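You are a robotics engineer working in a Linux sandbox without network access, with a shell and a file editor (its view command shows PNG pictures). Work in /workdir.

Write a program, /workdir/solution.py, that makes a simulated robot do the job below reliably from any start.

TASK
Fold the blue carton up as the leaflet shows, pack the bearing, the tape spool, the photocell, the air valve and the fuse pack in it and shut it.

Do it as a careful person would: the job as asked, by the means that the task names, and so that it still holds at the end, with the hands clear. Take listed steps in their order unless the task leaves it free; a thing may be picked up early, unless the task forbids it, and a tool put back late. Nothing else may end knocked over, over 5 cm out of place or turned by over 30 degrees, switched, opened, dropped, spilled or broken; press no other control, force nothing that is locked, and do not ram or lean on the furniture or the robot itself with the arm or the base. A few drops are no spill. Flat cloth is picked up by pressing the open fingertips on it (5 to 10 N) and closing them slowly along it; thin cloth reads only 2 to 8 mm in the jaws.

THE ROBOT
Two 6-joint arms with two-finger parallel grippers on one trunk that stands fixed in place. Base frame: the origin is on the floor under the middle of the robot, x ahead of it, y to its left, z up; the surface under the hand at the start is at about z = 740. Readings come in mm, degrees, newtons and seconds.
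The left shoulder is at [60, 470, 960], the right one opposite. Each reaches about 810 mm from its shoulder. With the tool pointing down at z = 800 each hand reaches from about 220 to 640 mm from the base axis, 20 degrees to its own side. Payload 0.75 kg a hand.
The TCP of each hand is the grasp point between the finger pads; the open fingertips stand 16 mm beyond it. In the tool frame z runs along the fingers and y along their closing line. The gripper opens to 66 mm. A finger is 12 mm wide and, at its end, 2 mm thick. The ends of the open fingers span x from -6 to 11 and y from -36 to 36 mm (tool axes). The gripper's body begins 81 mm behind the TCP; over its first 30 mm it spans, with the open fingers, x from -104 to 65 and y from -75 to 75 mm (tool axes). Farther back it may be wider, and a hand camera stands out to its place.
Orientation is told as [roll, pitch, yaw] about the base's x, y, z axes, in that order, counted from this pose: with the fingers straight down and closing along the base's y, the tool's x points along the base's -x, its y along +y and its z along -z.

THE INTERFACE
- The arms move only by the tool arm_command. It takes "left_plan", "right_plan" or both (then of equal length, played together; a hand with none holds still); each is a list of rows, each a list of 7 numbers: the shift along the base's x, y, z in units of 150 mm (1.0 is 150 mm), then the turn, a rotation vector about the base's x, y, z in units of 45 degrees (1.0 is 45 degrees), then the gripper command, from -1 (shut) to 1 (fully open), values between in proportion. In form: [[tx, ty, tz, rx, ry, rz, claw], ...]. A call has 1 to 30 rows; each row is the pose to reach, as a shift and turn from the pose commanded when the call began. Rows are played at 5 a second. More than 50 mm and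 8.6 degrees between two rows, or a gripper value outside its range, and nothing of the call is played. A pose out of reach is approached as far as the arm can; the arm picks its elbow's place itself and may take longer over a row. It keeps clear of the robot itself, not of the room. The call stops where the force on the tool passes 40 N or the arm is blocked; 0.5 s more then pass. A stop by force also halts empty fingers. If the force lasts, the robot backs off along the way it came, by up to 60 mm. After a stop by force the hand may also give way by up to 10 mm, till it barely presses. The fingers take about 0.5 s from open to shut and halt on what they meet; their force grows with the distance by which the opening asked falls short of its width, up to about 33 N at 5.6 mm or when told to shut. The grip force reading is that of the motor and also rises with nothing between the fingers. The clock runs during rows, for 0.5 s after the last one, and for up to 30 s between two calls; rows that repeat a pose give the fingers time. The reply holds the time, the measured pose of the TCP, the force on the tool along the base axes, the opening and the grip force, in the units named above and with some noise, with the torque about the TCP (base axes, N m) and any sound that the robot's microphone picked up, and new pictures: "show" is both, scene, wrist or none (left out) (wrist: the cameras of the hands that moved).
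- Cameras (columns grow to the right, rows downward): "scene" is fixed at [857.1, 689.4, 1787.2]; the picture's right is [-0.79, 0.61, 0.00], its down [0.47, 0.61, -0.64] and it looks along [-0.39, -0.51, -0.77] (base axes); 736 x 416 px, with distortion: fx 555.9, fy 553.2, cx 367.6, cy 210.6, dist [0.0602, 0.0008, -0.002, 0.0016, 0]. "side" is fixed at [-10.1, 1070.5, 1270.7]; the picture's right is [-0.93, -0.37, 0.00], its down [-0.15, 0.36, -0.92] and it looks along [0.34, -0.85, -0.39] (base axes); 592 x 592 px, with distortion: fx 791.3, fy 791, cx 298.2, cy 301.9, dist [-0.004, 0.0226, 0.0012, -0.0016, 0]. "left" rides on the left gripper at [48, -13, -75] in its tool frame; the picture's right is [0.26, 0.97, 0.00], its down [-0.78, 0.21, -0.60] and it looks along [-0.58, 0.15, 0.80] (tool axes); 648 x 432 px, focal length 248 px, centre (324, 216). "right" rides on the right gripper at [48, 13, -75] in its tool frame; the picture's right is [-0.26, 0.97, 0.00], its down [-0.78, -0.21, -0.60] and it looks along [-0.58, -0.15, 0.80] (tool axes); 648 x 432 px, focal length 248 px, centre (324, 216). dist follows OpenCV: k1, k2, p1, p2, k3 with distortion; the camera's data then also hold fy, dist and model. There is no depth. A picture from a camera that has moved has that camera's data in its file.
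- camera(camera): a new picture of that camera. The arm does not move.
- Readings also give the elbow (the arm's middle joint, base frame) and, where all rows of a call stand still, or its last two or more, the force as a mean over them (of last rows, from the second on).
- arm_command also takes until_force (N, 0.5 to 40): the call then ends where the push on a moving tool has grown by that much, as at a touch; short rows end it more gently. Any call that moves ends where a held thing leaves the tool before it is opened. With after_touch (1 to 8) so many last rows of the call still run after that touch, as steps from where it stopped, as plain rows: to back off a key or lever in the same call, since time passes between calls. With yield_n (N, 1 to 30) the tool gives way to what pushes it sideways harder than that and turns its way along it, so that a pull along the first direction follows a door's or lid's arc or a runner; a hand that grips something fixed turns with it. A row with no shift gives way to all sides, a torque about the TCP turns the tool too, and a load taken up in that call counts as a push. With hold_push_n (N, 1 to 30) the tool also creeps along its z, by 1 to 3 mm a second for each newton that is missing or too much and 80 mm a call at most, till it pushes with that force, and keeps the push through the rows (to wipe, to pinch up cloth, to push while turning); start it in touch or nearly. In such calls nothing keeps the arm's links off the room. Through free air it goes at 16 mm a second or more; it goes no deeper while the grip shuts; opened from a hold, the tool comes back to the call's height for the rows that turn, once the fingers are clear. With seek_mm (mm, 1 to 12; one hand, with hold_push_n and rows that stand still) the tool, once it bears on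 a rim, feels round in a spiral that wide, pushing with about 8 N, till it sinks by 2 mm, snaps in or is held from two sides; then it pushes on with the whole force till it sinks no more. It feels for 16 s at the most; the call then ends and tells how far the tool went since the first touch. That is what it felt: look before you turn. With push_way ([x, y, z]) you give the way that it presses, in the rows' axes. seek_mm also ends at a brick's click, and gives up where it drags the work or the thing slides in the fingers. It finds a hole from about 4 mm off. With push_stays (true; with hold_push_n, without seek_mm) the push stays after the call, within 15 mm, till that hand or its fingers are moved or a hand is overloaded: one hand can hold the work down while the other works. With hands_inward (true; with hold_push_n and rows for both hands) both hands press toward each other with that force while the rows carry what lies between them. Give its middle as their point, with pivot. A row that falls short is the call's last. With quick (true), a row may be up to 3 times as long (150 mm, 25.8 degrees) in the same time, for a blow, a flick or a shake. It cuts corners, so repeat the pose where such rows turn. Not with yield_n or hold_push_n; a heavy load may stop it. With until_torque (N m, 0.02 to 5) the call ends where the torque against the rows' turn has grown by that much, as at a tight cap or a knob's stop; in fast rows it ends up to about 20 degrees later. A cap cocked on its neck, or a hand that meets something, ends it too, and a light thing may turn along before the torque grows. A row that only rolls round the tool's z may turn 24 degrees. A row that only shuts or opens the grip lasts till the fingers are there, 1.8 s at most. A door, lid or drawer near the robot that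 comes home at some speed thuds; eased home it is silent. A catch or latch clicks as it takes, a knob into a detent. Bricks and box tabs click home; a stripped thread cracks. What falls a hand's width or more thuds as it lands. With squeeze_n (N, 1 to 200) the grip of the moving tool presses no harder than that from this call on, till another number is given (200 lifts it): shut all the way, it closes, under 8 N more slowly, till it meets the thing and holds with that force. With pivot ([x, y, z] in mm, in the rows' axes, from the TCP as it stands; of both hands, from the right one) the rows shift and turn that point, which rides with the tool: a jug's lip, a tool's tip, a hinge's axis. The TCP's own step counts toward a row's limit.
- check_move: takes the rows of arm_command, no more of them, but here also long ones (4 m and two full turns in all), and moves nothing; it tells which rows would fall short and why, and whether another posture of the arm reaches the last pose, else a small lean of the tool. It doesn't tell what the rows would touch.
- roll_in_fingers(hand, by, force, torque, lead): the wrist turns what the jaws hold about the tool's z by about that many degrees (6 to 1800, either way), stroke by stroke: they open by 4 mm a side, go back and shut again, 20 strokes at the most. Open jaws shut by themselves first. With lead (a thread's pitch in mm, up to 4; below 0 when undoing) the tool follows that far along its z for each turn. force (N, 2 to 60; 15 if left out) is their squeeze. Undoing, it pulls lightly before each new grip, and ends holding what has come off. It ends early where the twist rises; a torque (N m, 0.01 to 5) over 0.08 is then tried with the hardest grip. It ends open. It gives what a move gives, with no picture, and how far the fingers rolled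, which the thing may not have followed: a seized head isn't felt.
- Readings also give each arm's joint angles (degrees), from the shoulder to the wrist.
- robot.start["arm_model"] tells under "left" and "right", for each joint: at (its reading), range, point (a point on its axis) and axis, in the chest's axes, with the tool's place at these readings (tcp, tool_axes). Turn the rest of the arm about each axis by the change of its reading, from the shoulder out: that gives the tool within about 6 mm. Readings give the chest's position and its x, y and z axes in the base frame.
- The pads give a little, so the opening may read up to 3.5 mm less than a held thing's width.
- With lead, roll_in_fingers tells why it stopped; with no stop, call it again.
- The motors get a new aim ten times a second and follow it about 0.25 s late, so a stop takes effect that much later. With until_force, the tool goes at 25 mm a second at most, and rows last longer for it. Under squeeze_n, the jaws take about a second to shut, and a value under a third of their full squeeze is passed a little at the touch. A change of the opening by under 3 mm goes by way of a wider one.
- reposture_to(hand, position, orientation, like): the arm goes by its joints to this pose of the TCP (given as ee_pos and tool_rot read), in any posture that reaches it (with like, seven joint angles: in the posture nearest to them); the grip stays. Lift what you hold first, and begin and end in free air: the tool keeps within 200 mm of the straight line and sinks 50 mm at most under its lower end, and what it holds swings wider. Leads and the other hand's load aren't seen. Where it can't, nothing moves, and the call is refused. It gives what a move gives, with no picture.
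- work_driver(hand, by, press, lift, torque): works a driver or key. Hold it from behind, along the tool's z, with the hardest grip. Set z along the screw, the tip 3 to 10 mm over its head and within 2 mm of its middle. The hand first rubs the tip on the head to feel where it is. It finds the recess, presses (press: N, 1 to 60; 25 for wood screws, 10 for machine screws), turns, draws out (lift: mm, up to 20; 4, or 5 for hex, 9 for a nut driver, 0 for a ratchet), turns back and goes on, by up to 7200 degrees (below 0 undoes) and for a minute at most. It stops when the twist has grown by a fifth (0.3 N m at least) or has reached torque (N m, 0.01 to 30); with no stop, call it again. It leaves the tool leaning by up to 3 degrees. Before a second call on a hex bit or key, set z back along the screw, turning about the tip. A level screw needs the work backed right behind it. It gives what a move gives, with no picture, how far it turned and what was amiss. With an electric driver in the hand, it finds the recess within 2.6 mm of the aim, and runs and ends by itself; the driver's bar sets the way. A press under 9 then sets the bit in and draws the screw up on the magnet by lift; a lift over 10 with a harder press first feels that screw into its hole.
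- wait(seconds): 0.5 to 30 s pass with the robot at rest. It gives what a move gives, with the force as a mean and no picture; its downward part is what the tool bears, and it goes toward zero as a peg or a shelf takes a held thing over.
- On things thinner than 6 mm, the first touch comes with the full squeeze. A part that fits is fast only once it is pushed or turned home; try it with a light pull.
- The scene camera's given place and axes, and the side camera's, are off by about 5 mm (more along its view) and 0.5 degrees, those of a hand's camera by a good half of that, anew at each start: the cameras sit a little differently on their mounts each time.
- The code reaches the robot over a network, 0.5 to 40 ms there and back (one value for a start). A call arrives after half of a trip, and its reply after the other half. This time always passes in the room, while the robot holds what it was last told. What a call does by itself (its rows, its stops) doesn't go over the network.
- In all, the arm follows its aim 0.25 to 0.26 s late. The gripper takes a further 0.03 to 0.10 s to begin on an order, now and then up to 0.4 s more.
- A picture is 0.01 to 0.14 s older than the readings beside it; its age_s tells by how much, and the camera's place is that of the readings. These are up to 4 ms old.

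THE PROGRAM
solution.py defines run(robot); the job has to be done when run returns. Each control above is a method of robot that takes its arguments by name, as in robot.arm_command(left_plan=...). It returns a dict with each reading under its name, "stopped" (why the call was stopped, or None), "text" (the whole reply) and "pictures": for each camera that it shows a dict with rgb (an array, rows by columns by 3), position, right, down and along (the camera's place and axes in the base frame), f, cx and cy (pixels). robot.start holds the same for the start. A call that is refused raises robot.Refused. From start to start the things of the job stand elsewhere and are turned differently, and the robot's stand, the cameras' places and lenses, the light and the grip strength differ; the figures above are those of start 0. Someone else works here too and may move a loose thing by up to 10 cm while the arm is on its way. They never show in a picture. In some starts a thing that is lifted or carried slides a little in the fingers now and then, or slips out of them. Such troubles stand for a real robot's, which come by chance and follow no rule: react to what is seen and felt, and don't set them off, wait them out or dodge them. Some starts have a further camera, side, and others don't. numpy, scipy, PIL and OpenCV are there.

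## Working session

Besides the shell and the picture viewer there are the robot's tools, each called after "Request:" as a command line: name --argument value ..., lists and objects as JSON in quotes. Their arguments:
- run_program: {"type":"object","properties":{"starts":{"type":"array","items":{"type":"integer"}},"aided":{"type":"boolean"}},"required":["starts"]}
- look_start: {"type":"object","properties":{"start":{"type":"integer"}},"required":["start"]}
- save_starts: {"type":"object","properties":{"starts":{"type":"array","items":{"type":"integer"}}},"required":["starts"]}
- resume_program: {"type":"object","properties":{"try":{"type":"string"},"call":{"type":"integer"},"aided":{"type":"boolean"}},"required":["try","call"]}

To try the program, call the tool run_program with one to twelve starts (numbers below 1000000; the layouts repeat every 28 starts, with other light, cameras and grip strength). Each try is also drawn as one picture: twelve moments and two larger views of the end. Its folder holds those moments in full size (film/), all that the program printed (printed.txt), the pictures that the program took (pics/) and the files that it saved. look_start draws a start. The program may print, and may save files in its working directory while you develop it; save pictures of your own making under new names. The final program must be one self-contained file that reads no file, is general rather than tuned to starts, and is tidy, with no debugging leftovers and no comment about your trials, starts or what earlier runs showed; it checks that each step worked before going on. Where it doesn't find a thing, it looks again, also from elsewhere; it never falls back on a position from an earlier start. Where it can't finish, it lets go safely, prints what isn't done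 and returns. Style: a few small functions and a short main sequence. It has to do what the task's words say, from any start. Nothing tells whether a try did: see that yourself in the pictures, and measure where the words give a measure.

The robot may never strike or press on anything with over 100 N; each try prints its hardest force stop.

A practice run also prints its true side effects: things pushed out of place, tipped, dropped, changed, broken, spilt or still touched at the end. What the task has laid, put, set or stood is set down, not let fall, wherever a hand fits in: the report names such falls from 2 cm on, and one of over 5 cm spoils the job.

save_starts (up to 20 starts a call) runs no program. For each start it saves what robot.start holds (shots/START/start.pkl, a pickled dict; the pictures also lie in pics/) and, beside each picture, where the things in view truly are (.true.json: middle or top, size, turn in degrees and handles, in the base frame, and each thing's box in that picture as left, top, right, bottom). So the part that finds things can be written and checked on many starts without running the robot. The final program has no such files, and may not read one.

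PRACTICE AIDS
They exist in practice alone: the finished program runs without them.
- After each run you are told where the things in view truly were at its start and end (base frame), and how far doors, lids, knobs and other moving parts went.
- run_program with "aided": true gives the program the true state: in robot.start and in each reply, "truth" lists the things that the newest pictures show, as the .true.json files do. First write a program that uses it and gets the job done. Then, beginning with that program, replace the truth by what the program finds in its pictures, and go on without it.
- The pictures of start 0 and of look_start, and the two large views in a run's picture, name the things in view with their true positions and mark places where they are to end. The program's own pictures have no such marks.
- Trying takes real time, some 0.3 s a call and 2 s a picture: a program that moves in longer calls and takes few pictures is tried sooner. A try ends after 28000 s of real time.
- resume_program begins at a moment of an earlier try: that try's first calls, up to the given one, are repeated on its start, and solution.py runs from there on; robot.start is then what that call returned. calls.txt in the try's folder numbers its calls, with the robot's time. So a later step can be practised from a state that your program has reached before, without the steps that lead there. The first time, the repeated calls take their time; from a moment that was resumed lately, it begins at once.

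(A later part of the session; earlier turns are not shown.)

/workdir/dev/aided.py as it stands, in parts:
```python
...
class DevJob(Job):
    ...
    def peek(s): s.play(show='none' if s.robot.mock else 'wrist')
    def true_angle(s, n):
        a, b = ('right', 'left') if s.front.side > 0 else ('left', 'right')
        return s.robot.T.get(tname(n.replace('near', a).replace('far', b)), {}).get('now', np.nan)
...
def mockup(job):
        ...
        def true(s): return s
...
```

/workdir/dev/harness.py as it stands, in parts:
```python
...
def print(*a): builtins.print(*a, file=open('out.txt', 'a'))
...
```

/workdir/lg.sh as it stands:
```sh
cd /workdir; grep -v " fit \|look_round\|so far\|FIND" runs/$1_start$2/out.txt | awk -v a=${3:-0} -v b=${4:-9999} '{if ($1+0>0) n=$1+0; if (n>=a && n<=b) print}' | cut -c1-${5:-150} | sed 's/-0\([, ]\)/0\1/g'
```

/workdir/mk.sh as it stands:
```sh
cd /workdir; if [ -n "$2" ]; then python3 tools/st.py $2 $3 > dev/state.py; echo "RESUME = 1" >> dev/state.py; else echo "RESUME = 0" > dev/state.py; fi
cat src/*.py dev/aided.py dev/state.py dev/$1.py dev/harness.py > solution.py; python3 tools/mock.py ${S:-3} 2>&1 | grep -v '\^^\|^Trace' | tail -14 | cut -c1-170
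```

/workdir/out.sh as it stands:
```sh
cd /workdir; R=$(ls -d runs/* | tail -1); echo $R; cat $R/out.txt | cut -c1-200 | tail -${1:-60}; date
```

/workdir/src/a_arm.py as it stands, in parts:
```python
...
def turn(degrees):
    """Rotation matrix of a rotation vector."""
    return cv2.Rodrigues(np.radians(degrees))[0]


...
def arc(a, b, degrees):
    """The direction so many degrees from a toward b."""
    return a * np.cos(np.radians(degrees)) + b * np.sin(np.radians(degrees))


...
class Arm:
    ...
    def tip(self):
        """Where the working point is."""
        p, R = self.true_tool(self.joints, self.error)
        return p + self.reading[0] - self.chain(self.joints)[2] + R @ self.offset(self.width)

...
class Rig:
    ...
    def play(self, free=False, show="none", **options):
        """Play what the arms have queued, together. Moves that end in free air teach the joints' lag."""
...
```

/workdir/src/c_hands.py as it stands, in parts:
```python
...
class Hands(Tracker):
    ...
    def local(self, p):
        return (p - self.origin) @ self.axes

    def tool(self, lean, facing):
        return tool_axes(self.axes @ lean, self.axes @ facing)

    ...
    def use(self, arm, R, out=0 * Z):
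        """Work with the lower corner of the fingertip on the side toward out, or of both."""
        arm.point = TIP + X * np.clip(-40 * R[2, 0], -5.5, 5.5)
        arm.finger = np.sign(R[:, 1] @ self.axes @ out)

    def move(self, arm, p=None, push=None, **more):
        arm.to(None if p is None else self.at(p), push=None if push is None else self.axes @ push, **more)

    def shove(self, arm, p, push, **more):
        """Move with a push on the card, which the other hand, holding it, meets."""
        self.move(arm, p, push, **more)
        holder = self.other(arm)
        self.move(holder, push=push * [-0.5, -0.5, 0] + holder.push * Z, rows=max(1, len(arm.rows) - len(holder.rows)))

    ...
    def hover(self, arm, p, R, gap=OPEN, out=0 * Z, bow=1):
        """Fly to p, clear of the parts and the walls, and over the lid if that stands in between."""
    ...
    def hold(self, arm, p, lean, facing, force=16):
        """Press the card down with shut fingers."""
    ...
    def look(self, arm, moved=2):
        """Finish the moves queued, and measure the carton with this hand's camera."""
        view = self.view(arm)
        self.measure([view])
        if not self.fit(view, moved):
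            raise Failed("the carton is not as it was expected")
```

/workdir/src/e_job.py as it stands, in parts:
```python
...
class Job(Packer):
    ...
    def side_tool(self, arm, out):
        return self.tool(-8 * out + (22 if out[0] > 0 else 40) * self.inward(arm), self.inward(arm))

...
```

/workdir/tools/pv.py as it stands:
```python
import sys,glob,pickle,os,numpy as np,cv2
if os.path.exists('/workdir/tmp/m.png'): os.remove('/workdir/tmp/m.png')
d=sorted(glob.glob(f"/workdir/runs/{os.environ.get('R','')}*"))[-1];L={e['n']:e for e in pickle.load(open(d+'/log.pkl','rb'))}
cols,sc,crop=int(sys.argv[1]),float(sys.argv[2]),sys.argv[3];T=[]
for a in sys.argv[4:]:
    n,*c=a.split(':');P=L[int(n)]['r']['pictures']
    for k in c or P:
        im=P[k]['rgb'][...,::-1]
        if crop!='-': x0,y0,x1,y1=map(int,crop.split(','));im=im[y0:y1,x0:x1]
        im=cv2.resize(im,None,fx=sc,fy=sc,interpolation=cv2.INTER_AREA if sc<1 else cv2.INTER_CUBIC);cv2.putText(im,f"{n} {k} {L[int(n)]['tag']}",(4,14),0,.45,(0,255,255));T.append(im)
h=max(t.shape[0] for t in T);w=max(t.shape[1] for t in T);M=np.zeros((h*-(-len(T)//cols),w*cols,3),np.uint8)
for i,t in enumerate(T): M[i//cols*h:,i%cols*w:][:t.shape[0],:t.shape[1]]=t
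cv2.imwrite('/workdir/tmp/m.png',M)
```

```bash
cd /workdir && sh out.sh 30; sh lg.sh 050 3 0 60 170
```

```text
runs/052_start3
25 main [391, 3, 741, -180, 0]
25 FIT r ok (115, 115) pose 398,5,181 err 7,2,1 wob -0,0,-0
T 22 8 -10 slack -1,-1,2 slip at 15 
30    !! stopped in row 6 (left hand): the force on the tool passed its limit at 40 N (the readings are from after the stop); the commanded pose is now the measured one
Traceback (most recent call last):
  File "solution.py", line 1278, in run
    try: main(job)
         ~~~~^^^^^
  File "solution.py", line 1231, in main
    print('T', along_, lean, yaw, *trial(j, arm, X, 48.2, np.array([144.7, -5, 1.]), R))
                                   ~~~~~^^^^^^^^^^^^^^^^^^^^^^^^^^^^^^^^^^^^^^^^^^^^^^^
  File "solution.py", line 1211, in trial
    j.shove(arm, edge, -down * Z - bite * out, rows=5); j.shove(arm, edge, -1 * Z - bite * out, rows=2); j.play()
                                                                                                         ~~~~~~^^
  File "solution.py", line 223, in play
    raise Failed(reply["stopped"] or "out of reach")
<run_path>.Failed: stopped in row 6 (left hand): the force on the tool passed its limit at 40 N (the readings are from after the stop); the commanded pose is now the measured one

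clock 75.7
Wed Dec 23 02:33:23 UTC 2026
0 STEP 0 clear room for the blank 0.0
9 spot r -119,374,71 e 1,-1,1 F 6,2,2 w66/0
10 pick r -121,379,4 e -1,2,0 F 5,2,5 w25/33
11 put r -129,410,48 e 0,0,-1 F -8,-2,-5 w25/33
12 put r -129,412,4 e -1,1,0 F -1,-1,6 w25/33
13 put r -129,412,80 e 0,2,1 F 1,0,-4 w66/0
13 STEP 1 bring the blank within reach 39.4
14 centre_blank r -13,201,89 e -1,1,-1 F -7,-6,-3 w20/0 l 15,-31,90 e -1,-1,0 F 6,-5,2 w20/0
14 FIT l ok (166, 158) pose 403,24,173 err 7,4,0 wob 0,0,0
14 FIT r ok (121, 115) pose 403,23,173 err 7,3,0 wob 0,0,0
15 drag r -13,202,4 e 0,2,-1 F 0,0,19 w20/0 l 15,-30,4 e -1,0,0 F -1,0,17 w20/0
16 drag r -2,193,4 e 11,-9,0 F 12,3,18 w20/0 l 4,-40,4 e -11,-10,0 F 5,-12,18 w20/0
17 drag r -10,196,4 e 13,-15,0 F 12,1,18 w19/0 l 4,-37,4 e -22,-17,0 F 1,-10,17 w20/0
18 drag r -19,208,4 e 8,-9,0 F -1,-6,8 w20/0 l 26,-20,5 e -11,-7,0 F -3,0,5 w20/0
19 centre_blank r 7,201,89 e -1,1,-1 F -6,-5,-3 w20/0 l 7,-29,89 e -1,1,-1 F -2,2,-4 w20/0 [391, 3, 742, -180, 0]
19 FIT l ok (145, 135) pose 397,7,181 err 6,4,1 wob 0,0,0
19 FIT r ok (134, 101) pose 397,6,181 err 6,3,1 wob 0,0,0
19 STEP 2 fold the sides up 51.1
20 hold_base r 1,330,131 e 1,0,1 F 5,2,1 w66/0
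21 hold l -9,-11,45 e 1,-1,0 F 6,-5,2 w0/26
22 hold l -8,-10,4 e 2,0,0 F 8,-9,23 w0/26
23 fold r 151,40,72 e 0,0,0 F 3,6,2 w66/0 [391, 3, 741, -180, 0]
23 FIT r ok (139, 139) pose 398,6,181 err 7,3,1 wob 0,0,0 ns 2/0 nfe -1/0 nbe 0/0
24 sweep r 152,42,1 e 2,2,0 F 1,4,17 w66/0
25 sweep r 144,42,1 e -1,2,0 F 16,5,6 w66/1 l -8,-10,4 e 1,0,0 F -4,-5,21 w0/25
26 sweep r 91,61,32 e -39,20,-4 F 0,0,-5 w66/0 l -12,-10,4 e -3,-1,0 F -2,-3,19 w0/26 [397, 3, 741, -177, 0]
27 sweep r 119,48,32 e -11,7,-3 F -2,-4,-4 w66/0
28 sweep r 115,49,32 e -15,9,-4 F -2,-3,-2 w66/0
29 sweep r 110,52,32 e -20,12,-3 F -1,0,0 w66/0
30 sweep r 106,56,32 e -24,15,-4 F 0,-2,2 w66/0
31 fold r 150,39,73 e -1,-1,1 F 3,4,-2 w66/0 l -12,-10,4 e -3,-1,0 F 5,-6,22 w0/26
31 FIT r ok (138, 137) pose 401,5,183 err 4,2,0 wob 0,0,0 ns 11/0 nfe -5/0 nbe 0/0
32 sweep r 151,42,1 e 0,2,0 F 2,4,15 w66/0
33 sweep r 141,42,1 e -4,2,0 F 16,6,4 w66/1 l -10,-10,4 e -4,0,0 F -8,-1,20 w0/26
34 sweep r 54,46,20 e -4,6,-3 F 4,5,3 w30/0 l -10,-11,4 e -4,-1,0 F -3,-1,20 w0/26 [400, 2, 741, -175, 0] rs=1
35 sweep r 51,49,17 e -7,9,-6 F 4,4,2 w30/0
36 sweep r 48,53,12 e -10,13,-11 F 6,7,3 w30/0
37 sweep r 43,58,10 e -15,18,-13 F 2,2,3 w30/0
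38 sweep r 40,62,7 e -18,22,-16 F 2,2,2 w30/0
39 fold r 151,40,73 e 0,0,1 F 3,6,1 w66/0 l -10,-11,4 e -4,-1,0 F 2,-2,19 w0/26
39 FIT r ok (144, 143) pose 404,5,185 err 4,3,0 wob 0,0,0 ns 8/1 nfe -4/0 nbe 0/0
40 sweep r 149,40,1 e -2,0,0 F 0,2,14 w66/0
41 sweep r 141,41,2 e -4,1,0 F 15,1,3 w66/0 l -8,-11,4 e -5,-1,0 F -7,-1,19 w0/26
42 sweep r 95,61,33 e -34,20,-3 F 1,0,-5 w66/0 l -7,-11,4 e -4,-1,0 F -5,0,18 w0/26 [401, 2, 741, -174, 0] rs=3
43 sweep r 119,47,34 e -10,7,-2 F 2,1,-3 w66/0
44 sweep r 114,50,34 e -15,9,-2 F 0,0,-2 w66/0
45 sweep r 111,52,34 e -18,12,-2 F -3,-3,0 w66/0
46 sweep r 107,56,33 e -22,16,-3 F -2,-3,1 w66/0
47 fold r 150,42,71 e 0,2,-1 F 0,1,-2 w66/0 l -8,-11,4 e -4,-1,0 F 1,-1,19 w0/26
47 FIT r ok (142, 142) pose 406,5,186 err 5,3,0 wob 0,0,0 ns 5/3 nfe -1/0 nbe 0/0
48 sweep r 151,42,1 e 0,2,0 F 2,3,14 w66/0
49 sweep r 142,42,2 e -3,2,0 F 16,2,3 w66/0 l -7,-11,4 e -5,-1,0 F -9,1,16 w0/26
50 sweep r 96,60,33 e -33,20,-2 F 0,0,-5 w66/0 l -6,-11,4 e -5,-1,0 F -4,-2,19 w0/26 [402, 3, 741, -173, 0]
51 sweep r 121,46,33 e -9,5,-2 F -1,-3,-4 w66/0
52 sweep r 116,49,34 e -13,8,-2 F -4,-5,-1 w66/0
53 sweep r 113,52,34 e -17,11,-2 F -2,-3,0 w66/0
54 sweep r 110,55,32 e -19,14,-3 F -1,-3,0 w66/0
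55 fold r 151,40,71 e 0,0,-1 F -1,1,-3 w66/0 l -6,-11,4 e -5,-1,0 F -2,1,19 w0/25
55 FIT r ok (144, 144) pose 407,6,187 err 5,3,0 wob 0,0,0 ns 5/3 nfe -1/0 nbe 0/0
56 sweep r 151,42,1 e 1,2,0 F 4,7,23 w66/0
57 sweep r 144,42,1 e -1,2,0 F 1,3,2 w66/0 l -6,-11,4 e -5,-1,0 F 1,0,2 w0/26
57    !! stopped in row 6 (right hand): the force on the tool passed its limit at 40 N (the readings are from after the stop); the commanded pose is now the measured one
Could not fold the sides up: stopped in row 6 (right hand): the force on the tool passed its limit at 40 N (the readings are from after the stop); the commanded pose is n
58 let_go l -3,-12,115 e 3,-1,-5 F 0,0,-4 w10/0
59 let_go r 148,41,117 e 4,-1,-3 F 1,-1,-4 w66/0
```

```bash
cd /workdir && python3 - <<'E'
import json,glob
f=sorted(glob.glob('shots/3/**/*scene*.true.json',recursive=True))[0]
d=json.load(open(f))
for t in (d if isinstance(d,list) else d.get('things',d)):
    print({k:v for k,v in t.items() if k not in('box',)})
E
head -c 400 dev/e[1-9].py dev/e1[0-3].py | cut -c1-160 | head -70
```

```text
{'name': 'blue carton', 'centre': [396.0, 20.0, 741.0], 'size': [193.0, 163.0, 3.0], 'yaw': 173.0, 'tilt': 0, 'foot_top_z': [740.0, 743.0]}
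{'name': 'bearing', 'centre': [374.0, 360.0, 749.0], 'size': [47.0, 47.0, 18.0], 'yaw': -137.0, 'tilt': 0, 'foot_top_z': [740.0, 758.0]}
{'name': 'blue carton inside', 'top': [396.0, 19.0, 743.0], 'size': [166.0, 126.0], 'yaw': 173.0}
{'name': 'tape spool', 'centre': [529.0, 282.0, 749.0], 'size': [54.0, 54.0, 18.0], 'yaw': 66.0, 'tilt': 0, 'foot_top_z': [740.0, 758.0]}
{'name': 'photocell', 'centre': [266.0, 235.0, 749.0], 'size': [60.0, 32.0, 19.0], 'yaw': -103.0, 'tilt': 0, 'foot_top_z': [740.0, 759.0]}
{'name': 'air valve', 'centre': [468.0, -368.0, 750.0], 'size': [78.0, 26.0, 21.0], 'yaw': -5.0, 'tilt': 0, 'foot_top_z': [740.0, 761.0]}
{'name': 'fuse pack', 'centre': [299.0, -407.0, 749.0], 'size': [60.0, 40.0, 19.0], 'yaw': -82.0, 'tilt': 0, 'foot_top_z': [740.0, 759.0]}
{'name': 'blue carton right front ear', 'centre': [291.0, 142.0, 741.0], 'handles': [[298.0, 164.0, 741.0]], 'moves': 'turns', 'axis': [0.99, -0.13, 0.0], 'pivot': [286.0, 114.0, 741.0], 'now': -0.0, 'shut_open': [90.0, 0.0]}
{'name': 'blue carton front wall', 'centre': [410.0, 125.0, 741.0], 'moves': 'turns', 'axis': [0.99, -0.13, 0.0], 'pivot': [407.0, 101.0, 741.0], 'now': -0.0, 'shut_open': [90.0, 0.0]}
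{'name': 'blue carton wall top', 'centre': [414.0, 152.0, 741.0], 'moves': 'turns', 'axis': [0.99, -0.13, 0.0], 'pivot': [413.0, 149.0, 741.0], 'now': -0.0, 'shut_open': [90.0, 0.0]}
{'name': 'blue carton inner wall', 'centre': [417.0, 179.0, 741.0], 'handles': [[419.0, 195.0, 741.0]], 'moves': 'turns', 'axis': [0.99, -0.13, 0.0], 'pivot': [414.0, 156.0, 741.0], 'now': 0.0, 'shut_open': [90.0, 0.0]}
{'name': 'blue carton right side', 'centre': [277.0, 36.0, 741.0], 'moves': 'turns', 'axis': [0.13, 0.99, 0.0], 'pivot': [301.0, 33.0, 741.0], 'now': 0.0, 'shut_open': [90.0, 0.0]}
{'name': 'blue carton right lid wing', 'centre': [260.0, -173.0, 741.0], 'handles': [[245.0, -182.0, 741.0]], 'moves': 'turns', 'axis': [0.13, 0.99, 0.0], 'pivot': [278.0, -172.0, 741.0], 'now': 0.0, 'shut_open': [90.0, 0.0]}
{'name': 'blue carton lid', 'centre': [370.0, -184.0, 741.0], 'moves': 'turns', 'axis': [-0.99, 0.13, 0.0], 'pivot': [380.0, -108.0, 741.0], 'now': 0.0, 'shut_open': [90.0, 0.0]}
{'name': 'blue carton back wall', 'centre': [383.0, -85.0, 741.0], 'moves': 'turns', 'axis': [-0.99, 0.13, 0.0], 'pivot': [386.0, -61.0, 741.0], 'now': -0.0, 'shut_open': [90.0, 0.0]}
{'name': 'blue carton right back ear', 'centre': [263.0, -68.0, 741.0], 'handles': [[265.0, -89.0, 741.0]], 'moves': 'turns', 'axis': [-0.99, 0.13, 0.0], 'pivot': [266.0, -42.0, 741.0], 'now': 0.0, 'shut_open': [90.0, 0.0]}
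==> dev/e1.py <==
def run(robot):
    b = Bot(robot)
    print(type(robot.start.get('truth')), str(robot.start.get('truth'))[:300])
    t=time.time()
    try:
        r = b.move('leaf', left=([640,120,960], rpy2R([0,-25,0]), 1), right=([320,-300,1000],None,None))
        print(r['text']); print(r.keys(), time.time()-t)
        r = b.cam('left'); print(r.keys(), r['text'], time.time()-t)
        b.move('leaf', left=
==> dev/e2.py <==
def run(robot):
    b = Bot(robot); rng = np.random.default_rng(1)
    c = np.array(b.T['blue carton back wall']['centre'])
    park = {h: ([400, 480*SIDE[h], 1020], rpy2R([0,0,0]), 66) for h in HANDS}
    try:
        for h in HANDS:
            b.play('park', **{k: b.swing(k, *park[k]) for k in HANDS})
            n = 0
            while n < 26:
                p = c+[rng.uniform(-100,100), rng.
==> dev/e3.py <==
def run(robot):
    b = Bot(robot); rng = np.random.default_rng(1)
    try:
        for h in HANDS: b.repose(h, [400, 350*SIDE[h], 1000], rpy2R([0,0,0]))
        n = 0
        while n < 50:
            rows = {}
            for h in HANDS:
                while True:
                    q = b.q(h)+rng.normal(size=6)*[1,2,4,2,2,4]*rng.choice([1,8])
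                    p, R = fk(h, q)
              
==> dev/e4.py <==
def run(robot):
    b = Bot2(robot, TH)
    try:
        for h in HANDS: b.repose(h, [400, 350*SIDE[h], 1000], rpy2R([0,0,0])); b.qd[h] = b.q(h)
        tip = np.array([380, 0, 800]); R = tool(57, 35, 0); mid = tip-R[:,2]*55
        b.go('r', True, right=b.fly('right', tip, R, 66))
        RL = tool(-123, 35, 0); look = RL@unit([-.22,.12,1]); pl = mid-look*175-RL@[48,-13,-75-16]
        b.go('l', 
==> dev/e5.py <==
def run(robot):
    b = Bot2(robot, TH); b.c = np.array([*POSE[:2], 740]); yaw = np.degrees(POSE[2]); b.C = C = rot('z', yaw); W = b.W
    try:
        for h in HANDS: b.repose(h, [400, 350*SIDE[h], 1000], rpy2R([0,0,0])); b.qd[h] = b.q(h)
        RR = tool(57, 10, 0)
        b.go('above', True, right=b.fly('right', W(0,70,40), RR, 66))
        b.go('drag', right=b.path('right', [(W(0,70,4),), (No
==> dev/e6.py <==
def run(robot):
    b = Bot2(robot, TH); b.c = np.array([*POSE[:2], 740]); yaw = np.degrees(POSE[2]); b.C = C = rot('z', yaw); W = b.W
    try:
        for h in HANDS: b.repose(h, [400, 350*SIDE[h], 1000], rpy2R([0,0,0])); b.qd[h] = b.q(h)
        RR = tool(57, 10, 0)
        b.go('above', True, right=b.fly('right', W(0,70,40), RR, 66))
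        b.go('drag', right=b.path('right', [(W(0,70,4),), (No
==> dev/e7.py <==
def run(robot):
    b = Bot2(robot, TH); b.c = np.array([*POSE[:2], 740]); b.yaw = yaw = np.degrees(POSE[2]); b.C = C = rot('z', yaw); W = b.W
    try:
        for h in HANDS: b.repose(h, [400, 350*SIDE[h], 1000], rpy2R([0,0,0])); b.qd[h] = b.q(h)
        for press, short, pitch in ((15,3,0),(25,5,0),(25,5,15)):
            if crease(b, 'left', (96.5,-30), 0, 48.2, (3,6,9,13,20,30,45), press, name
==> dev/e8.py <==
def run(robot):
    b = Bot2(robot, TH); b.c = np.array([*POSE[:2], 740]); b.yaw = yaw = np.degrees(POSE[2]); b.C = C = rot('z', yaw); W = b.W; L = 'left'
    try:
```

```bash
cd /workdir && cat dev/e7.py dev/e8.py | cut -c1-260; grep -n "def crease" -A22 dev/*.py | cut -c1-240 | head -40
```

```text
def run(robot):
    b = Bot2(robot, TH); b.c = np.array([*POSE[:2], 740]); b.yaw = yaw = np.degrees(POSE[2]); b.C = C = rot('z', yaw); W = b.W
    try:
        for h in HANDS: b.repose(h, [400, 350*SIDE[h], 1000], rpy2R([0,0,0])); b.qd[h] = b.q(h)
        for press, short, pitch in ((15,3,0),(25,5,0),(25,5,15)):
            if crease(b, 'left', (96.5,-30), 0, 48.2, (3,6,9,13,20,30,45), press, name='right side', short=short, pitch=pitch): break
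            b.locate()
    except Stop: pass
    finally:
        b.save()
def run(robot):
    b = Bot2(robot, TH); b.c = np.array([*POSE[:2], 740]); b.yaw = yaw = np.degrees(POSE[2]); b.C = C = rot('z', yaw); W = b.W; L = 'left'
    try:
        for h in HANDS: b.repose(h, [400, 350*SIDE[h], 1000], rpy2R([0,0,0])); b.qd[h] = b.q(h)
        RR = tool(70, 30, 0); RL = tool(yaw+90, 25, -90); b.pt[L] = TIP+[0,-33*np.sign(RL[2,1]),0]
        b.go('above', True, right=b.fly('right', W(20,40,40), RR, 0), left=b.fly(L, W(118,-148,40), RL, 66))
        b.go('down', right=b.path('right', [(W(20,40,4),), (None,None,None,[0,0,-15])], 8), left=b.path(L, [(W(118,-144,8),),(W(118,-141,2.6),)], 8))
        b.go('in', left=b.path(L, [(W(118,-137,2.6),), ()], 3))
        b.go('in', left=b.path(L, [(None,None,None,C@[0,f,0]) for f in (1,2)], 3), right=b.path('right', [(None,None,None,C@[0,-f,-15]) for f in (1,2)], 3))
        def arc(a, r=59, f=2):
            u = np.array([0, -np.cos(np.radians(a)), np.sin(np.radians(a))]); return (W(*([118,-78.3,2.6]+r*u)), None, None, C@(-f*u))
        a0 = 0
        for a in (10, 20, 40, 60, 90):
            b.go(f'arc{a}', left=b.path(L, [arc(x, 59, 2 if x<50 else 1) for x in range(a0+5, a+1, 5)]), show='wrist'); a0 = a
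        b.go('rel', left=b.path(L, [(W(118,-150,50),None,None,[0,0,0])], 8), show='wrist')
        b.go('wait', left=b.path(L, [()]*28), show='wrist')
        for top in (90, 110, 130, 150):
            a = int(b.T['blue carton right front ear']['now'])
            if a < 12: break
            b.go('re', left=b.path(L, [arc(max(a-25,2),70,0), arc(max(a-25,2),45,0)]+[arc(x,45,0) for x in np.linspace(a,top,10)], 8), show='wrist')
            b.go('rel', left=b.path(L, [arc(top-20,50,0),(W(118,-150,60),)], 8), show='wrist')
        b.go('wait', left=b.path(L, [()]*28), show='wrist')
        robot.wait(seconds=30)
        b.go('wait', left=b.path(L, [()]*28), show='wrist')
    except Stop: pass
    finally:
        b.save()
dev/bot.py:151:def crease(b, h, hinge, out, width, angles=(35,), press=17, sgn=1, inset=10, pitch=0, dip=2, sq=15, fa=5):
dev/bot.py-152-    """hinge: carton xy; out: carton direction in degrees"""
dev/bot.py-153-    u = b.C@rot('z', out)[:,0]; ax = np.cross(u, [0,0,1]); H = b.W(*hinge, 3)
dev/bot.py-154-    R1 = tool(b.yaw+out+90*sgn, pitch); s = np.sign(R1[:,1]@u); R = rot(ax, -dip)@R1
dev/bot.py-155-    g = min(66, width+inset+3.5); g1 = width-1; P = H-u*inset+[0,0,1]
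dev/bot.py-156-    T = TIP+[5.5*np.sign(pitch),0,0]; b.pt[h] = T-[0, s*g/2, 0]
dev/bot.py-157-    b.go('above', True, **{h: b.fly(h, P+[0,0,30], R, g)})
dev/bot.py-158-    b.go('down', **{h: b.path(h, [(P,), (), (None,None,None,[0,0,-press/2]), (None,None,None,[0,0,-press])], 8)})
dev/bot.py-159-    b.go('pinch', **{h: b.path(h, [(P-u*1.7,None,g1),(),(),(),(None,None,None,[0,0,-press]-u*fa),(),()], 8)}, show='wrist', squeeze_n=sq)
dev/bot.py-160-    b.pt[h] = T-[0, s*b.last[h+'_gripper_width']/2, 0]
dev/bot.py-161-    for i, a in enumerate(angles):
dev/bot.py-162-        b.go(f'turn{a}', **{h: b.path(h, [(None, rot(ax, a)@R1)], 8, 1.4)}, show='wrist')
dev/bot.py-163-        if b.last[h+'_gripper_force'] < 3: break
dev/bot.py-164-    b.go('open', **{h: b.path(h, [(None,None,None,[0,0,-5]),(b.aim(h)[0]+[0,0,5],None,None,[0,0,0]),(None,None,66),(),(b.aim(h)[0]+[0,0,50],),(None,R)])}, show='wrist', squeeze_n=200)
dev/bot.py-165-def sweep(b, h, hinge, out, width, a0, tops, sgn=1, pitch=0, lean=15, press=8):
dev/bot.py-166-    u = b.C@rot('z', out)[:,0]; z = np.array([0,0,1.]); ax = np.cross(u, z); H = b.W(*hinge, 2.5)
dev/bot.py-167-    R1 = tool(b.yaw+out+90*sgn, pitch); s = np.sign(R1[:,1]@u)
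dev/bot.py-168-    b.pt[h] = TIP+[5.5*np.sign(pitch), s*33, 0]
dev/bot.py-169-    d = lambda a: u*np.cos(np.radians(a))+z*np.sin(np.radians(a))
dev/bot.py-170-    def at(a):
dev/bot.py-171-        t = np.interp(a, [50, 110], [lean, 0]); k = min(14, width*d(a0)[2]-2)
dev/bot.py-172-        return H+width*d(a)+1.5*d(a-90)-k*d(max(a, 90-t)), rot(ax, -t)@R1
dev/bot.py-173-    p, R = at(a0)
```

```bash
cd /workdir && R=050_start3 python3 tools/pv.py 2 1 - 23 26
```

```text
(no output)
```

View /workdir/tmp/m.png

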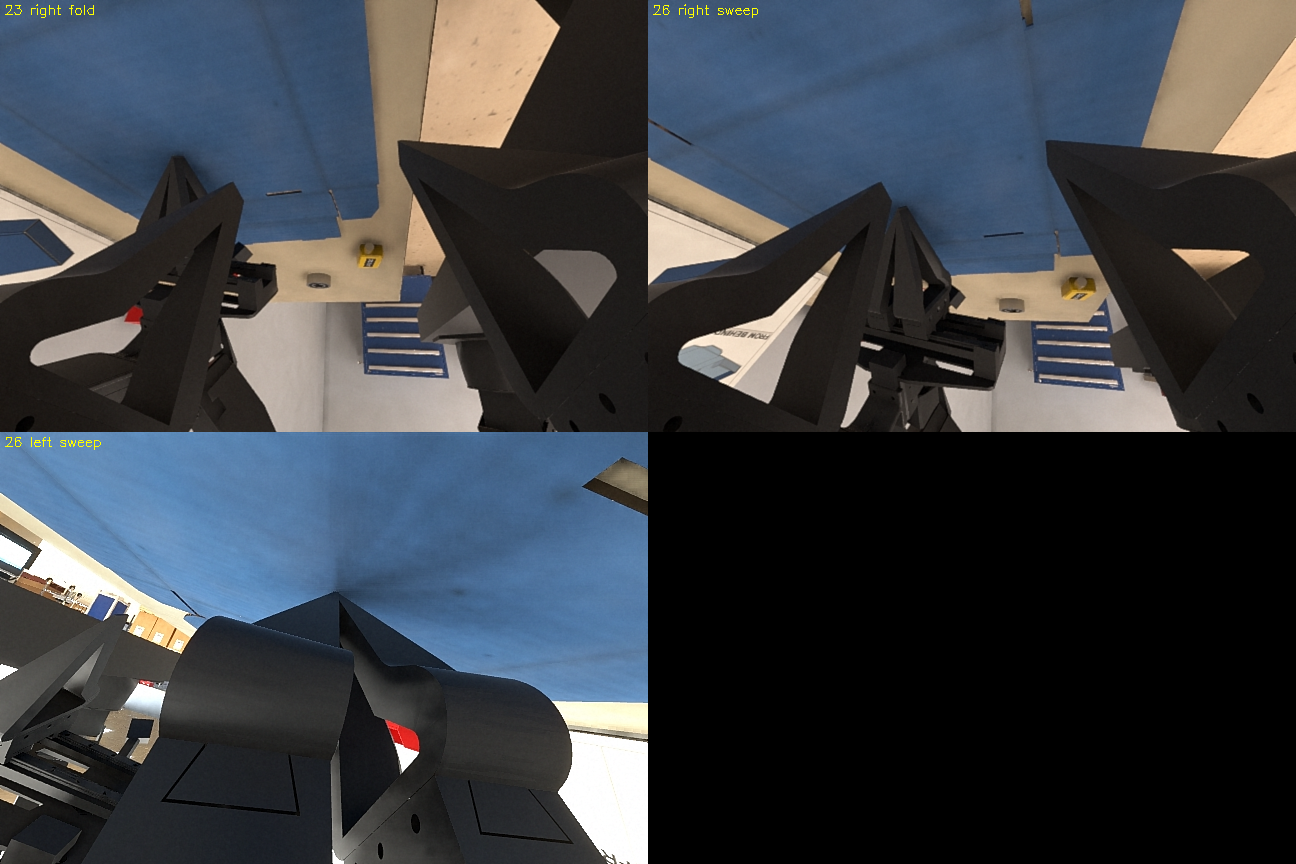

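```bash
cd /workdir && cat > dev/h3.py <<'E'
def trial(j, arm, out, width, edge, R, bite=15, torque=220, angles=(0, 3, 6, 9, 12, 15)):
    j.use(arm, R, out); j.move(arm, edge + 8 * out + 22 * Z, R=R)
    j.move(arm, edge + 8 * out, step=10); j.move(arm, push=-8 * Z, rows=2); j.play()
    edge = edge.copy(); edge[2] = j.local(arm.tip())[2]
    j.shove(arm, edge, -3 * Z - bite * out, rows=5); j.shove(arm, edge, -1 * Z - bite * out, rows=2); j.play()
    slack = j.local(arm.tip()) - edge; o = [str(slack)]
    for angle in angles:
        j.move(arm, edge + slack + width * (arc(out, Z, angle) - out), torque / width * min(1, angle / 13) * arc(Z, -out, angle) - bite * arc(out, Z, angle))
        j.peek(); d = j.local(arm.tip()) - edge - slack; a = j.true_angle('near side')
        o.append(f'| {angle}: {d[0]:.1f},{d[1]:.1f},{d[2]:.1f} a{a:.1f} s{d[2]-width*np.sin(np.radians(a)):.1f}')
        if d @ out < -10: break
    j.shove(arm, edge + 22 * Z, 0 * Z, rows=2)
    return o
def main(j):
    if j.robot.mock: mockup(j)
    arm = j.back; j.robot.verbose = False; j.watched = []
    j.hold(j.front, 25 * Y - 40 * X, 42 * Y + 8 * X, Y, 17)
    for along_, lean, yaw in ((22, 8, 0), (22, 2, 0), (22, 16, 0), (22, 25, 0), (0, 8, 0), (0, 16, 0), (0, 2, 0), (22, 8, -10), (22, 8, 10)):
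        j.hover(arm, 151*X+40*Y+72*Z, j.side_tool(arm, X), out=X); j.look(arm, 4)
        R = turn(yaw * Z) @ j.tool(-lean * X - along_ * Y, -Y)
        print('T', along_, lean, yaw, *trial(j, arm, X, 48.2, np.array([144.7, 40, 1.]), R))
E
sh mk.sh h3 050_start3 23; cat tools/mock.py | head -80
```

```text
ok 106 calls 98 s
  trial right platform (0, 4)
  trial right jump/q3 (25, 111)
import sys,os,pickle,traceback;sys.path[:0]=['/workdir/tools','/workdir/dev']
from kin import *
import geo,runpy
from scipy.optimize import nnls
def dist(A,B):
    D=(A[:,None]-B[None]).reshape(-1,3);w=nnls(np.vstack([D.T,np.full(len(D),1e4)]),[0,0,0,1e4])[0];return np.linalg.norm(w@D)
def check(q,g,n,seen):
    H={h:[P@fk(h,q[h])[1].T+fk(h,q[h])[0] for P in hand_parts(h,g[h])] for h in HANDS};m=[]
    for h in HANDS:
        for i,P in enumerate(H[h]):
            if P[:,0].min()<185 and (d:=dist(P,box((0,172),(-600,600),(790,833))))<10: m.append((f'{h} platform',d,i))
            if i>1 and P[:,2].min()<715: m.append((f'{h} table',0,i))
    for i,A in enumerate(H['left']):
        for j,B in enumerate(H['right']):
            if (A.min(0)<B.max(0)+12).all() and (B.min(0)<A.max(0)+12).all() and (d:=dist(A,B))<12: m.append(('hands',d,(i,j)))
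    for k,d,i in m: seen[n,k]=min(seen.get((n,k),(99,)),(round(float(d)),i))
SEEN={}
def tag(): return '.'.join(f.name for f in traceback.extract_stack() if 'solution' in f.filename and f.name not in('run','main','go','attempt','play','call','arm_command','view','look','peek'))+(str([f.lineno for f in traceback.extract_stack() if f.name=='shut_lid'] or ''))
class Mock:
    class Refused(Exception): pass
    def __init__(s,n):
        s.start=pickle.load(open(f'/workdir/shots/{n}/start.pkl','rb'));s.start['truth']=list(geo.truth(n).values())
        s.q={h:joints(s.start,h) for h in HANDS};s.g={h:66 for h in HANDS};s.t=0;s.n=0
    def rep(s):
        s.n+=1;r=dict(s.start,pictures={},text='clock',clock=round(s.t,1))
        for h in HANDS:
            p,R=fk(h,s.q[h]);r[h+'_ee_pos']=list(p);r[h+'_tool_rot']=list(R2rpy(R));r[h+'_joint angles']=list(np.insert(s.q[h],2,0));r[h+'_gripper_width']=s.g[h] or 30*any(f.name in('pick','put') for f in traceback.extract_stack())
        return r
    def arm_command(s,**k):
        n=len(k.get('left_plan') or k['right_plan']);tr={h:[(s.q[h],s.g[h])]*n for h in HANDS}
        for h in HANDS:
            if h+'_plan' in k:
                p,R=fk(h,s.q[h]);pp,RR=p,R;n=len(k[h+'_plan'])
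                for i,w in enumerate(np.array(k[h+'_plan'])):
                    p1,R1=p+w[:3]*150,vr(w[3:6]*45)@R
                    assert np.linalg.norm(p1-pp)<=50 and np.linalg.norm(rv(R1@RR.T))<=8.6
                    q=ik(h,p1,R1,s.q[h]);pp,RR=p1,R1
                    if abs(q-s.q[h]).max()>22 or q[2]<22: SEEN[tag(),h+' jump/q3']=(round(abs(q-s.q[h]).max()),round(q[2]))
                    s.q[h]=q;s.g[h]=(w[6]+1)*33;tr[h][i]=(q,s.g[h])
        seen=SEEN
        for i in range(n): check({h:tr[h][i][0] for h in HANDS},{h:tr[h][i][1] for h in HANDS},tag(),seen)
        s.t+=n*.2+.5;return s.rep()
    def reposture_to(s,hand,position,orientation,like):
        s.q[hand]=ik(hand,np.array(position),rpy2R(orientation));return s.rep()
    def wait(s,seconds): return s.rep()
    def camera(s,camera): s.n+=1;return s.start
os.makedirs(D:='/workdir/tmp/mock'+sys.argv[1],exist_ok=True);os.chdir(D);open('out.txt','w');m=Mock(int(sys.argv[1]));runpy.run_path('/workdir/solution.py')['run'](m);print('ok',m.n,'calls',round(m.t),'s');[print(' ',*k,v) for k,v in SEEN.items()]
```

```bash
cd /workdir && sed -i 's/(22, 25, 0), //; s/16, 0)/14, 0)/g' dev/h3.py && sh mk.sh h3 050_start3 23
```

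```text
ok 97 calls 87 s
  trial right platform (9, 4)
```

Request:
resume_program --try "050_start3" --call 23 --aided true

```text
start 3: the program ran to its end; ended at 152 s after 70 calls; force stops 0; side effects: kit box is still touched; kit box right side is still touched; picture: runs/053_start3/film.png
truly, at the start (base frame, mm): blue carton middle [396.0, 20.0, 741.0], turned 173.0 degrees; bearing middle [374.0, 360.0, 749.0], turned -137.0 degrees; blue carton inside top [396.0, 19.0, 743.0], turned 173.0 degrees; tape spool middle [529.0, 282.0, 749.0], turned 66.0 degrees; photocell middle [266.0, 235.0, 749.0], turned -103.0 degrees; air valve middle [468.0, -368.0, 750.0], turned -5.0 degrees; fuse pack middle [299.0, -407.0, 749.0], turned -82.0 degrees; blue carton right front ear middle [291.0, 142.0, 741.0], turned to -0.0 degrees (shut 90.0, open 0.0); blue carton front wall middle [410.0, 125.0, 741.0], turned to -0.0 degrees (shut 90.0, open 0.0); blue carton wall top middle [414.0, 152.0, 741.0], turned to -0.0 degrees (shut 90.0, open 0.0); blue carton inner wall middle [417.0, 179.0, 741.0], turned to 0.0 degrees (shut 90.0, open 0.0); blue carton right side middle [277.0, 36.0, 741.0], turned to 0.0 degrees (shut 90.0, open 0.0); blue carton right lid wing middle [260.0, -173.0, 741.0], turned to 0.0 degrees (shut 90.0, open 0.0); blue carton lid middle [370.0, -184.0, 741.0], turned to 0.0 degrees (shut 90.0, open 0.0); blue carton back wall middle [383.0, -85.0, 741.0], turned to -0.0 degrees (shut 90.0, open 0.0); blue carton right back ear middle [263.0, -68.0, 741.0], turned to 0.0 degrees (shut 90.0, open 0.0)
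truly, at the end (base frame, mm): blue carton middle [401.0, 2.0, 741.0], turned -178.0 degrees; bearing middle [374.0, 360.0, 749.0], turned -137.0 degrees; blue carton inside top [401.0, 0.0, 743.0], turned -178.0 degrees; tape spool middle [529.0, 282.0, 749.0], turned 66.0 degrees; photocell middle [266.0, 235.0, 749.0], turned -103.0 degrees; air valve middle [472.0, -403.0, 750.0], turned -3.0 degrees; fuse pack middle [299.0, -407.0, 749.0], turned -82.0 degrees; blue carton right side middle [281.0, -3.0, 747.0], turned to 12.6 degrees (shut 90.0, open 0.0); blue carton right back ear middle [285.0, -108.0, 747.0], turned to 0.4 degrees (shut 90.0, open 0.0); blue carton left side middle [521.0, 7.0, 742.0], turned to 0.3 degrees (shut 90.0, open 0.0); blue carton back wall middle [405.0, -104.0, 742.0], turned to 0.2 degrees (shut 90.0, open 0.0); blue carton left back ear middle [526.0, -98.0, 742.0], turned to 0.4 degrees (shut 90.0, open 0.0); blue carton front wall middle [396.0, 108.0, 742.0], turned to 0.0 degrees (shut 90.0, open 0.0); blue carton right front ear middle [276.0, 104.0, 747.0], turned to 0.1 degrees (shut 90.0, open 0.0); blue carton left front ear middle [517.0, 114.0, 742.0], turned to -0.0 degrees (shut 90.0, open 0.0); blue carton wall top middle [395.0, 135.0, 742.0], turned to -0.1 degrees (shut 90.0, open 0.0)
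truly, parts that move: blue carton right front ear turns from 90 (shut) to 0 (open) degrees: -0 at the start, -0 to 0.1 on the way, 0.1 at the end; blue carton front wall turns from 90 (shut) to 0 (open) degrees: -0 at the start, -0 to 0.1 on the way, 0 at the end; blue carton wall top turns from 90 (shut) to 0 (open) degrees: -0 at the start, -0.1 to -0 on the way, -0.1 at the end; blue carton inner wall turns from 90 (shut) to 0 (open) degrees: 0 at the start, 0 to 0 on the way, -0 at the end; blue carton right side turns from 90 (shut) to 0 (open) degrees: 0 at the start, 0 to 12.6 on the way, 12.6 at the end; blue carton right lid wing turns from 90 (shut) to 0 (open) degrees: 0 at the start, 0 to 0.2 on the way, 0.2 at the end; blue carton lid turns from 90 (shut) to 0 (open) degrees: 0 at the start, 0 to 0 on the way, 0 at the end; blue carton back wall turns from 90 (shut) to 0 (open) degrees: -0 at the start, -0 to 0.2 on the way, 0.2 at the end
```

```bash
cd /workdir && grep -v "FIT" $(ls -d runs/* | tail -1)/out.txt | grep -v "^[0-9]* trial" | cut -c1-260
```

```text
26 main [392, 2, 741, -180, 0]
T 22 8 0 [-2.5  2.2  0.3] | 0: -0.0,-0.1,-0.0 a-0.0 s-0.0 | 3: -0.8,1.1,1.1 a1.4 s-0.1 | 6: -1.3,1.4,2.4 a3.0 s-0.2 | 9: -1.4,1.7,4.9 a5.8 s-0.0 | 12: -1.9,1.5,7.1 a8.8 s-0.3 | 15: -2.5,1.4,9.5 a11.6 s-0.2
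35 main [396, 1, 741, -179, 0] rs=0
T 22 2 0 [-0.6  0.4  0.5] | 0: -0.1,-0.0,0.0 a0.5 s-0.4 | 3: 0.0,-0.1,0.2 a0.8 s-0.4 | 6: -0.0,-0.1,2.6 a3.8 s-0.6 | 9: -0.3,0.1,5.0 a6.5 s-0.4 | 12: -0.3,0.2,6.0 a7.7 s-0.5 | 15: -1.1,0.0,8.5 a10.7 s-0.4
44 main rs=0
T 22 14 0 [-1.3  0.2  0. ] | 0: -0.2,0.1,-0.0 a0.0 s-0.0 | 3: -0.2,0.1,1.0 a1.2 s-0.0 | 6: -0.1,0.6,3.6 a4.4 s-0.1 | 9: -0.8,0.5,5.3 a6.3 s-0.0 | 12: -1.3,0.6,7.7 a9.4 s-0.2 | 15: -1.7,0.5,9.4 a11.7 s-0.4
53 main rs=0
T 0 8 0 [-0.7  2.9  0.5] | 0: 0.0,-0.0,-0.2 a0.0 s-0.2 | 3: 0.1,0.0,0.2 a0.4 s-0.1 | 6: -0.1,0.2,2.9 a3.5 s-0.0 | 9: -0.4,-0.1,5.7 a6.9 s-0.1 | 12: -0.7,-0.0,7.3 a8.6 s0.1 | 15: -1.0,-0.0,9.5 a11.6 s-0.2
62 main rs=0
T 0 14 0 [-0.1  1.3  0.2] | 0: 0.1,-0.0,-0.0 a0.0 s-0.0 | 3: 0.2,0.1,0.9 a1.0 s0.1 | 6: -0.1,0.3,3.8 a4.6 s-0.1 | 9: -0.5,0.9,6.4 a7.8 s-0.1 | 12: -0.9,1.1,8.0 a9.6 s-0.0 | 15: -1.0,0.6,8.9 a11.1 s-0.4
71 main rs=0
T 0 2 0 [0.1 1.1 0. ] | 0: 0.0,-0.0,-0.1 a0.1 s-0.1 | 3: 0.2,-0.0,0.0 a0.3 s-0.2 | 6: 0.0,-0.0,2.7 a3.5 s-0.3 | 9: -0.2,0.2,4.7 a6.0 s-0.3 | 12: -0.5,0.2,7.4 a8.9 s-0.0 | 15: -0.8,0.1,9.1 a11.3 s-0.3
80 main [399, 2, 741, -178, 0] rs=0
T 22 8 -10 [-0.8 -1.9  1.4] | 0: -2.7,-1.9,2.4 a-0.0 s2.4 | 3: -42.3,13.5,8.4 a0.0 s8.4
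T 22 8 10 [-1.1  0.6  0.6] | 0: 0.0,-0.1,-0.1 a0.1 s-0.2 | 3: 0.1,-0.1,0.4 a0.8 s-0.3 | 6: -0.1,0.0,2.3 a3.2 s-0.4 | 9: -1.1,-0.3,4.6 a6.1 s-0.5 | 12: -1.7,-0.4,7.4 a9.3 s-0.4 | 15: -2.4,-0.5,10.0 a12.6 s-0.5
clock 152.2
```

```bash
cd /workdir && cat > dev/h3.py <<'E'
def trial(j, arm, out, width, edge, R, bite=15, torque=260):
    j.use(arm, R, out); j.move(arm, edge + 8 * out + 22 * Z, R=R)
    j.move(arm, edge + 8 * out, step=10); j.move(arm, push=-8 * Z, rows=2); j.play()
    edge = edge.copy(); edge[2] = j.local(arm.tip())[2]
    j.shove(arm, edge, -3 * Z - bite * out, rows=5); j.shove(arm, edge, -1 * Z - bite * out, rows=2); j.play()
    slack = j.local(arm.tip()) - edge; o = [str(slack)]
    def go(angle, bite): j.move(arm, edge + slack + width * (arc(out, Z, angle) - out), torque / width * min(1, angle / 13) * arc(Z, -out, angle) - bite * arc(out, Z, angle))
    for angle in (0, 4, 8, 12): go(angle, bite)
    for b in (15, 13, 11, 9, 7, 5, 3):
        go(15, b)
        j.peek(); d = j.local(arm.tip()) - edge - slack; a = j.true_angle('near side')
        o.append(f'| {b}: {d[0]:.1f},{d[1]:.1f} a{a:.1f} s{d[2]-width*np.sin(np.radians(a)):.1f}')
        if a < 3: break
    j.shove(arm, edge + 22 * Z, 0 * Z, rows=2)
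    return o
def main(j):
    if j.robot.mock: mockup(j)
    arm = j.back; j.robot.verbose = False; j.watched = []
    j.hold(j.front, 25 * Y - 40 * X, 42 * Y + 8 * X, Y, 17)
    for along_, lean, yaw in ((22, 8, 0), (22, 8, 6), (22, 14, 4), (0, 8, 0), (0, 14, 0), (40, 8, 0), (40, 14, 0), (22, 8, -5), (10, 8, -5)):
        j.hover(arm, 151*X+40*Y+72*Z, j.side_tool(arm, X), out=X); j.look(arm, 4)
        R = turn(yaw * Z) @ j.tool(-lean * X - along_ * Y, -Y)
        print('T', along_, lean, yaw, *trial(j, arm, X, 48.2, np.array([144.7, 40, 1.]), R))
E
sh mk.sh h3 050_start3 23
```

```text
    os.makedirs(D:='/workdir/tmp/mock'+sys.argv[1],exist_ok=True);os.chdir(D);open('out.txt','w');m=Mock(int(sys.argv[1]));runpy.run_path('/workdir/solution.py')['run'](m
  File "/workdir/solution.py", line 1276, in run
    try: main(job)
  File "/workdir/solution.py", line 1229, in main
    print('T', along_, lean, yaw, *trial(j, arm, X, 48.2, np.array([144.7, 40, 1.]), R))
  File "/workdir/solution.py", line 1209, in trial
    j.move(arm, edge + 8 * out, step=10); j.move(arm, push=-8 * Z, rows=2); j.play()
  File "/workdir/solution.py", line 614, in move
    arm.to(None if p is None else self.at(p), push=None if push is None else self.axes @ push, **more)
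  File "/workdir/solution.py", line 177, in to
    self.queue(self.solve(p0 + (p - p0) * k, turn(spin * k) @ R0, g, self.q), g, push0 + (push - push0) * k)
  File "/workdir/solution.py", line 135, in solve
    raise Failed("beyond a joint's range")
<run_path>.Failed: beyond a joint's range
```

```bash
cd /workdir && sed -i 's/(40, 8, 0), (40, 14, 0)/(32, 8, 0), (32, 14, 0)/' dev/h3.py && sh mk.sh h3 050_start3 23
```

```text
ok 61 calls 73 s
  trial right platform (7, 4)
  trial right jump/q3 (31, 112)
```

Request:
resume_program --try "050_start3" --call 23 --aided true

```text
start 3: the program ran to its end; ended at 180 s after 91 calls; force stops 0; side effects: kit box is still touched; kit box right side is still touched; picture: runs/054_start3/film.png
truly, at the start (base frame, mm): blue carton middle [396.0, 20.0, 741.0], turned 173.0 degrees; bearing middle [374.0, 360.0, 749.0], turned -137.0 degrees; blue carton inside top [396.0, 19.0, 743.0], turned 173.0 degrees; tape spool middle [529.0, 282.0, 749.0], turned 66.0 degrees; photocell middle [266.0, 235.0, 749.0], turned -103.0 degrees; air valve middle [468.0, -368.0, 750.0], turned -5.0 degrees; fuse pack middle [299.0, -407.0, 749.0], turned -82.0 degrees; blue carton right front ear middle [291.0, 142.0, 741.0], turned to -0.0 degrees (shut 90.0, open 0.0); blue carton front wall middle [410.0, 125.0, 741.0], turned to -0.0 degrees (shut 90.0, open 0.0); blue carton wall top middle [414.0, 152.0, 741.0], turned to -0.0 degrees (shut 90.0, open 0.0); blue carton inner wall middle [417.0, 179.0, 741.0], turned to 0.0 degrees (shut 90.0, open 0.0); blue carton right side middle [277.0, 36.0, 741.0], turned to 0.0 degrees (shut 90.0, open 0.0); blue carton right lid wing middle [260.0, -173.0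, 741.0], turned to 0.0 degrees (shut 90.0, open 0.0); blue carton lid middle [370.0, -184.0, 741.0], turned to 0.0 degrees (shut 90.0, open 0.0); blue carton back wall middle [383.0, -85.0, 741.0], turned to -0.0 degrees (shut 90.0, open 0.0); blue carton right back ear middle [263.0, -68.0, 741.0], turned to 0.0 degrees (shut 90.0, open 0.0)
truly, at the end (base frame, mm): blue carton middle [399.0, 1.0, 744.0], turned -178.0 degrees; bearing middle [374.0, 360.0, 749.0], turned -137.0 degrees; blue carton inside top [400.0, -1.0, 745.0], turned -178.0 degrees; tape spool middle [529.0, 282.0, 749.0], turned 66.0 degrees; photocell middle [266.0, 235.0, 749.0], turned -103.0 degrees; air valve middle [472.0, -403.0, 750.0], turned -3.0 degrees; fuse pack middle [299.0, -407.0, 749.0], turned -82.0 degrees; blue carton right side middle [298.0, -3.0, 770.0], turned to 77.7 degrees (shut 90.0, open 0.0); blue carton right back ear middle [302.0, -108.0, 769.0], turned to 0.2 degrees (shut 90.0, open 0.0); blue carton left side middle [520.0, 5.0, 742.0], turned to 1.6 degrees (shut 90.0, open 0.0); blue carton back wall middle [403.0, -105.0, 744.0], turned to 0.5 degrees (shut 90.0, open 0.0); blue carton left back ear middle [524.0, -100.0, 742.0], turned to 0.5 degrees (shut 90.0, open 0.0); blue carton front wall middle [396.0, 106.0, 744.0], turned to 0.2 degrees (shut 90.0, open 0.0); blue carton right front ear middle [295.0, 104.0, 770.0], turned to -0.0 degrees (shut 90.0, open 0.0); blue carton left front ear middle [516.0, 112.0, 742.0], turned to 0.0 degrees (shut 90.0, open 0.0); blue carton wall top middle [395.0, 134.0, 744.0], turned to 0.0 degrees (shut 90.0, open 0.0)
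truly, parts that move: blue carton right front ear turns from 90 (shut) to 0 (open) degrees: -0 at the start, -0 to -0 on the way, -0 at the end; blue carton front wall turns from 90 (shut) to 0 (open) degrees: -0 at the start, -0 to 0.2 on the way, 0.2 at the end; blue carton wall top turns from 90 (shut) to 0 (open) degrees: -0 at the start, -0 to -0 on the way, 0 at the end; blue carton inner wall turns from 90 (shut) to 0 (open) degrees: 0 at the start, 0 to 0 on the way, -0 at the end; blue carton right side turns from 90 (shut) to 0 (open) degrees: 0 at the start, 0 to 79.9 on the way, 77.7 at the end; blue carton right lid wing turns from 90 (shut) to 0 (open) degrees: 0 at the start, 0 to 0 on the way, 0 at the end; blue carton lid turns from 90 (shut) to 0 (open) degrees: 0 at the start, 0 to 0 on the way, 0 at the end; blue carton back wall turns from 90 (shut) to 0 (open) degrees: -0 at the start, -0 to 0.6 on the way, 0.5 at the end
```

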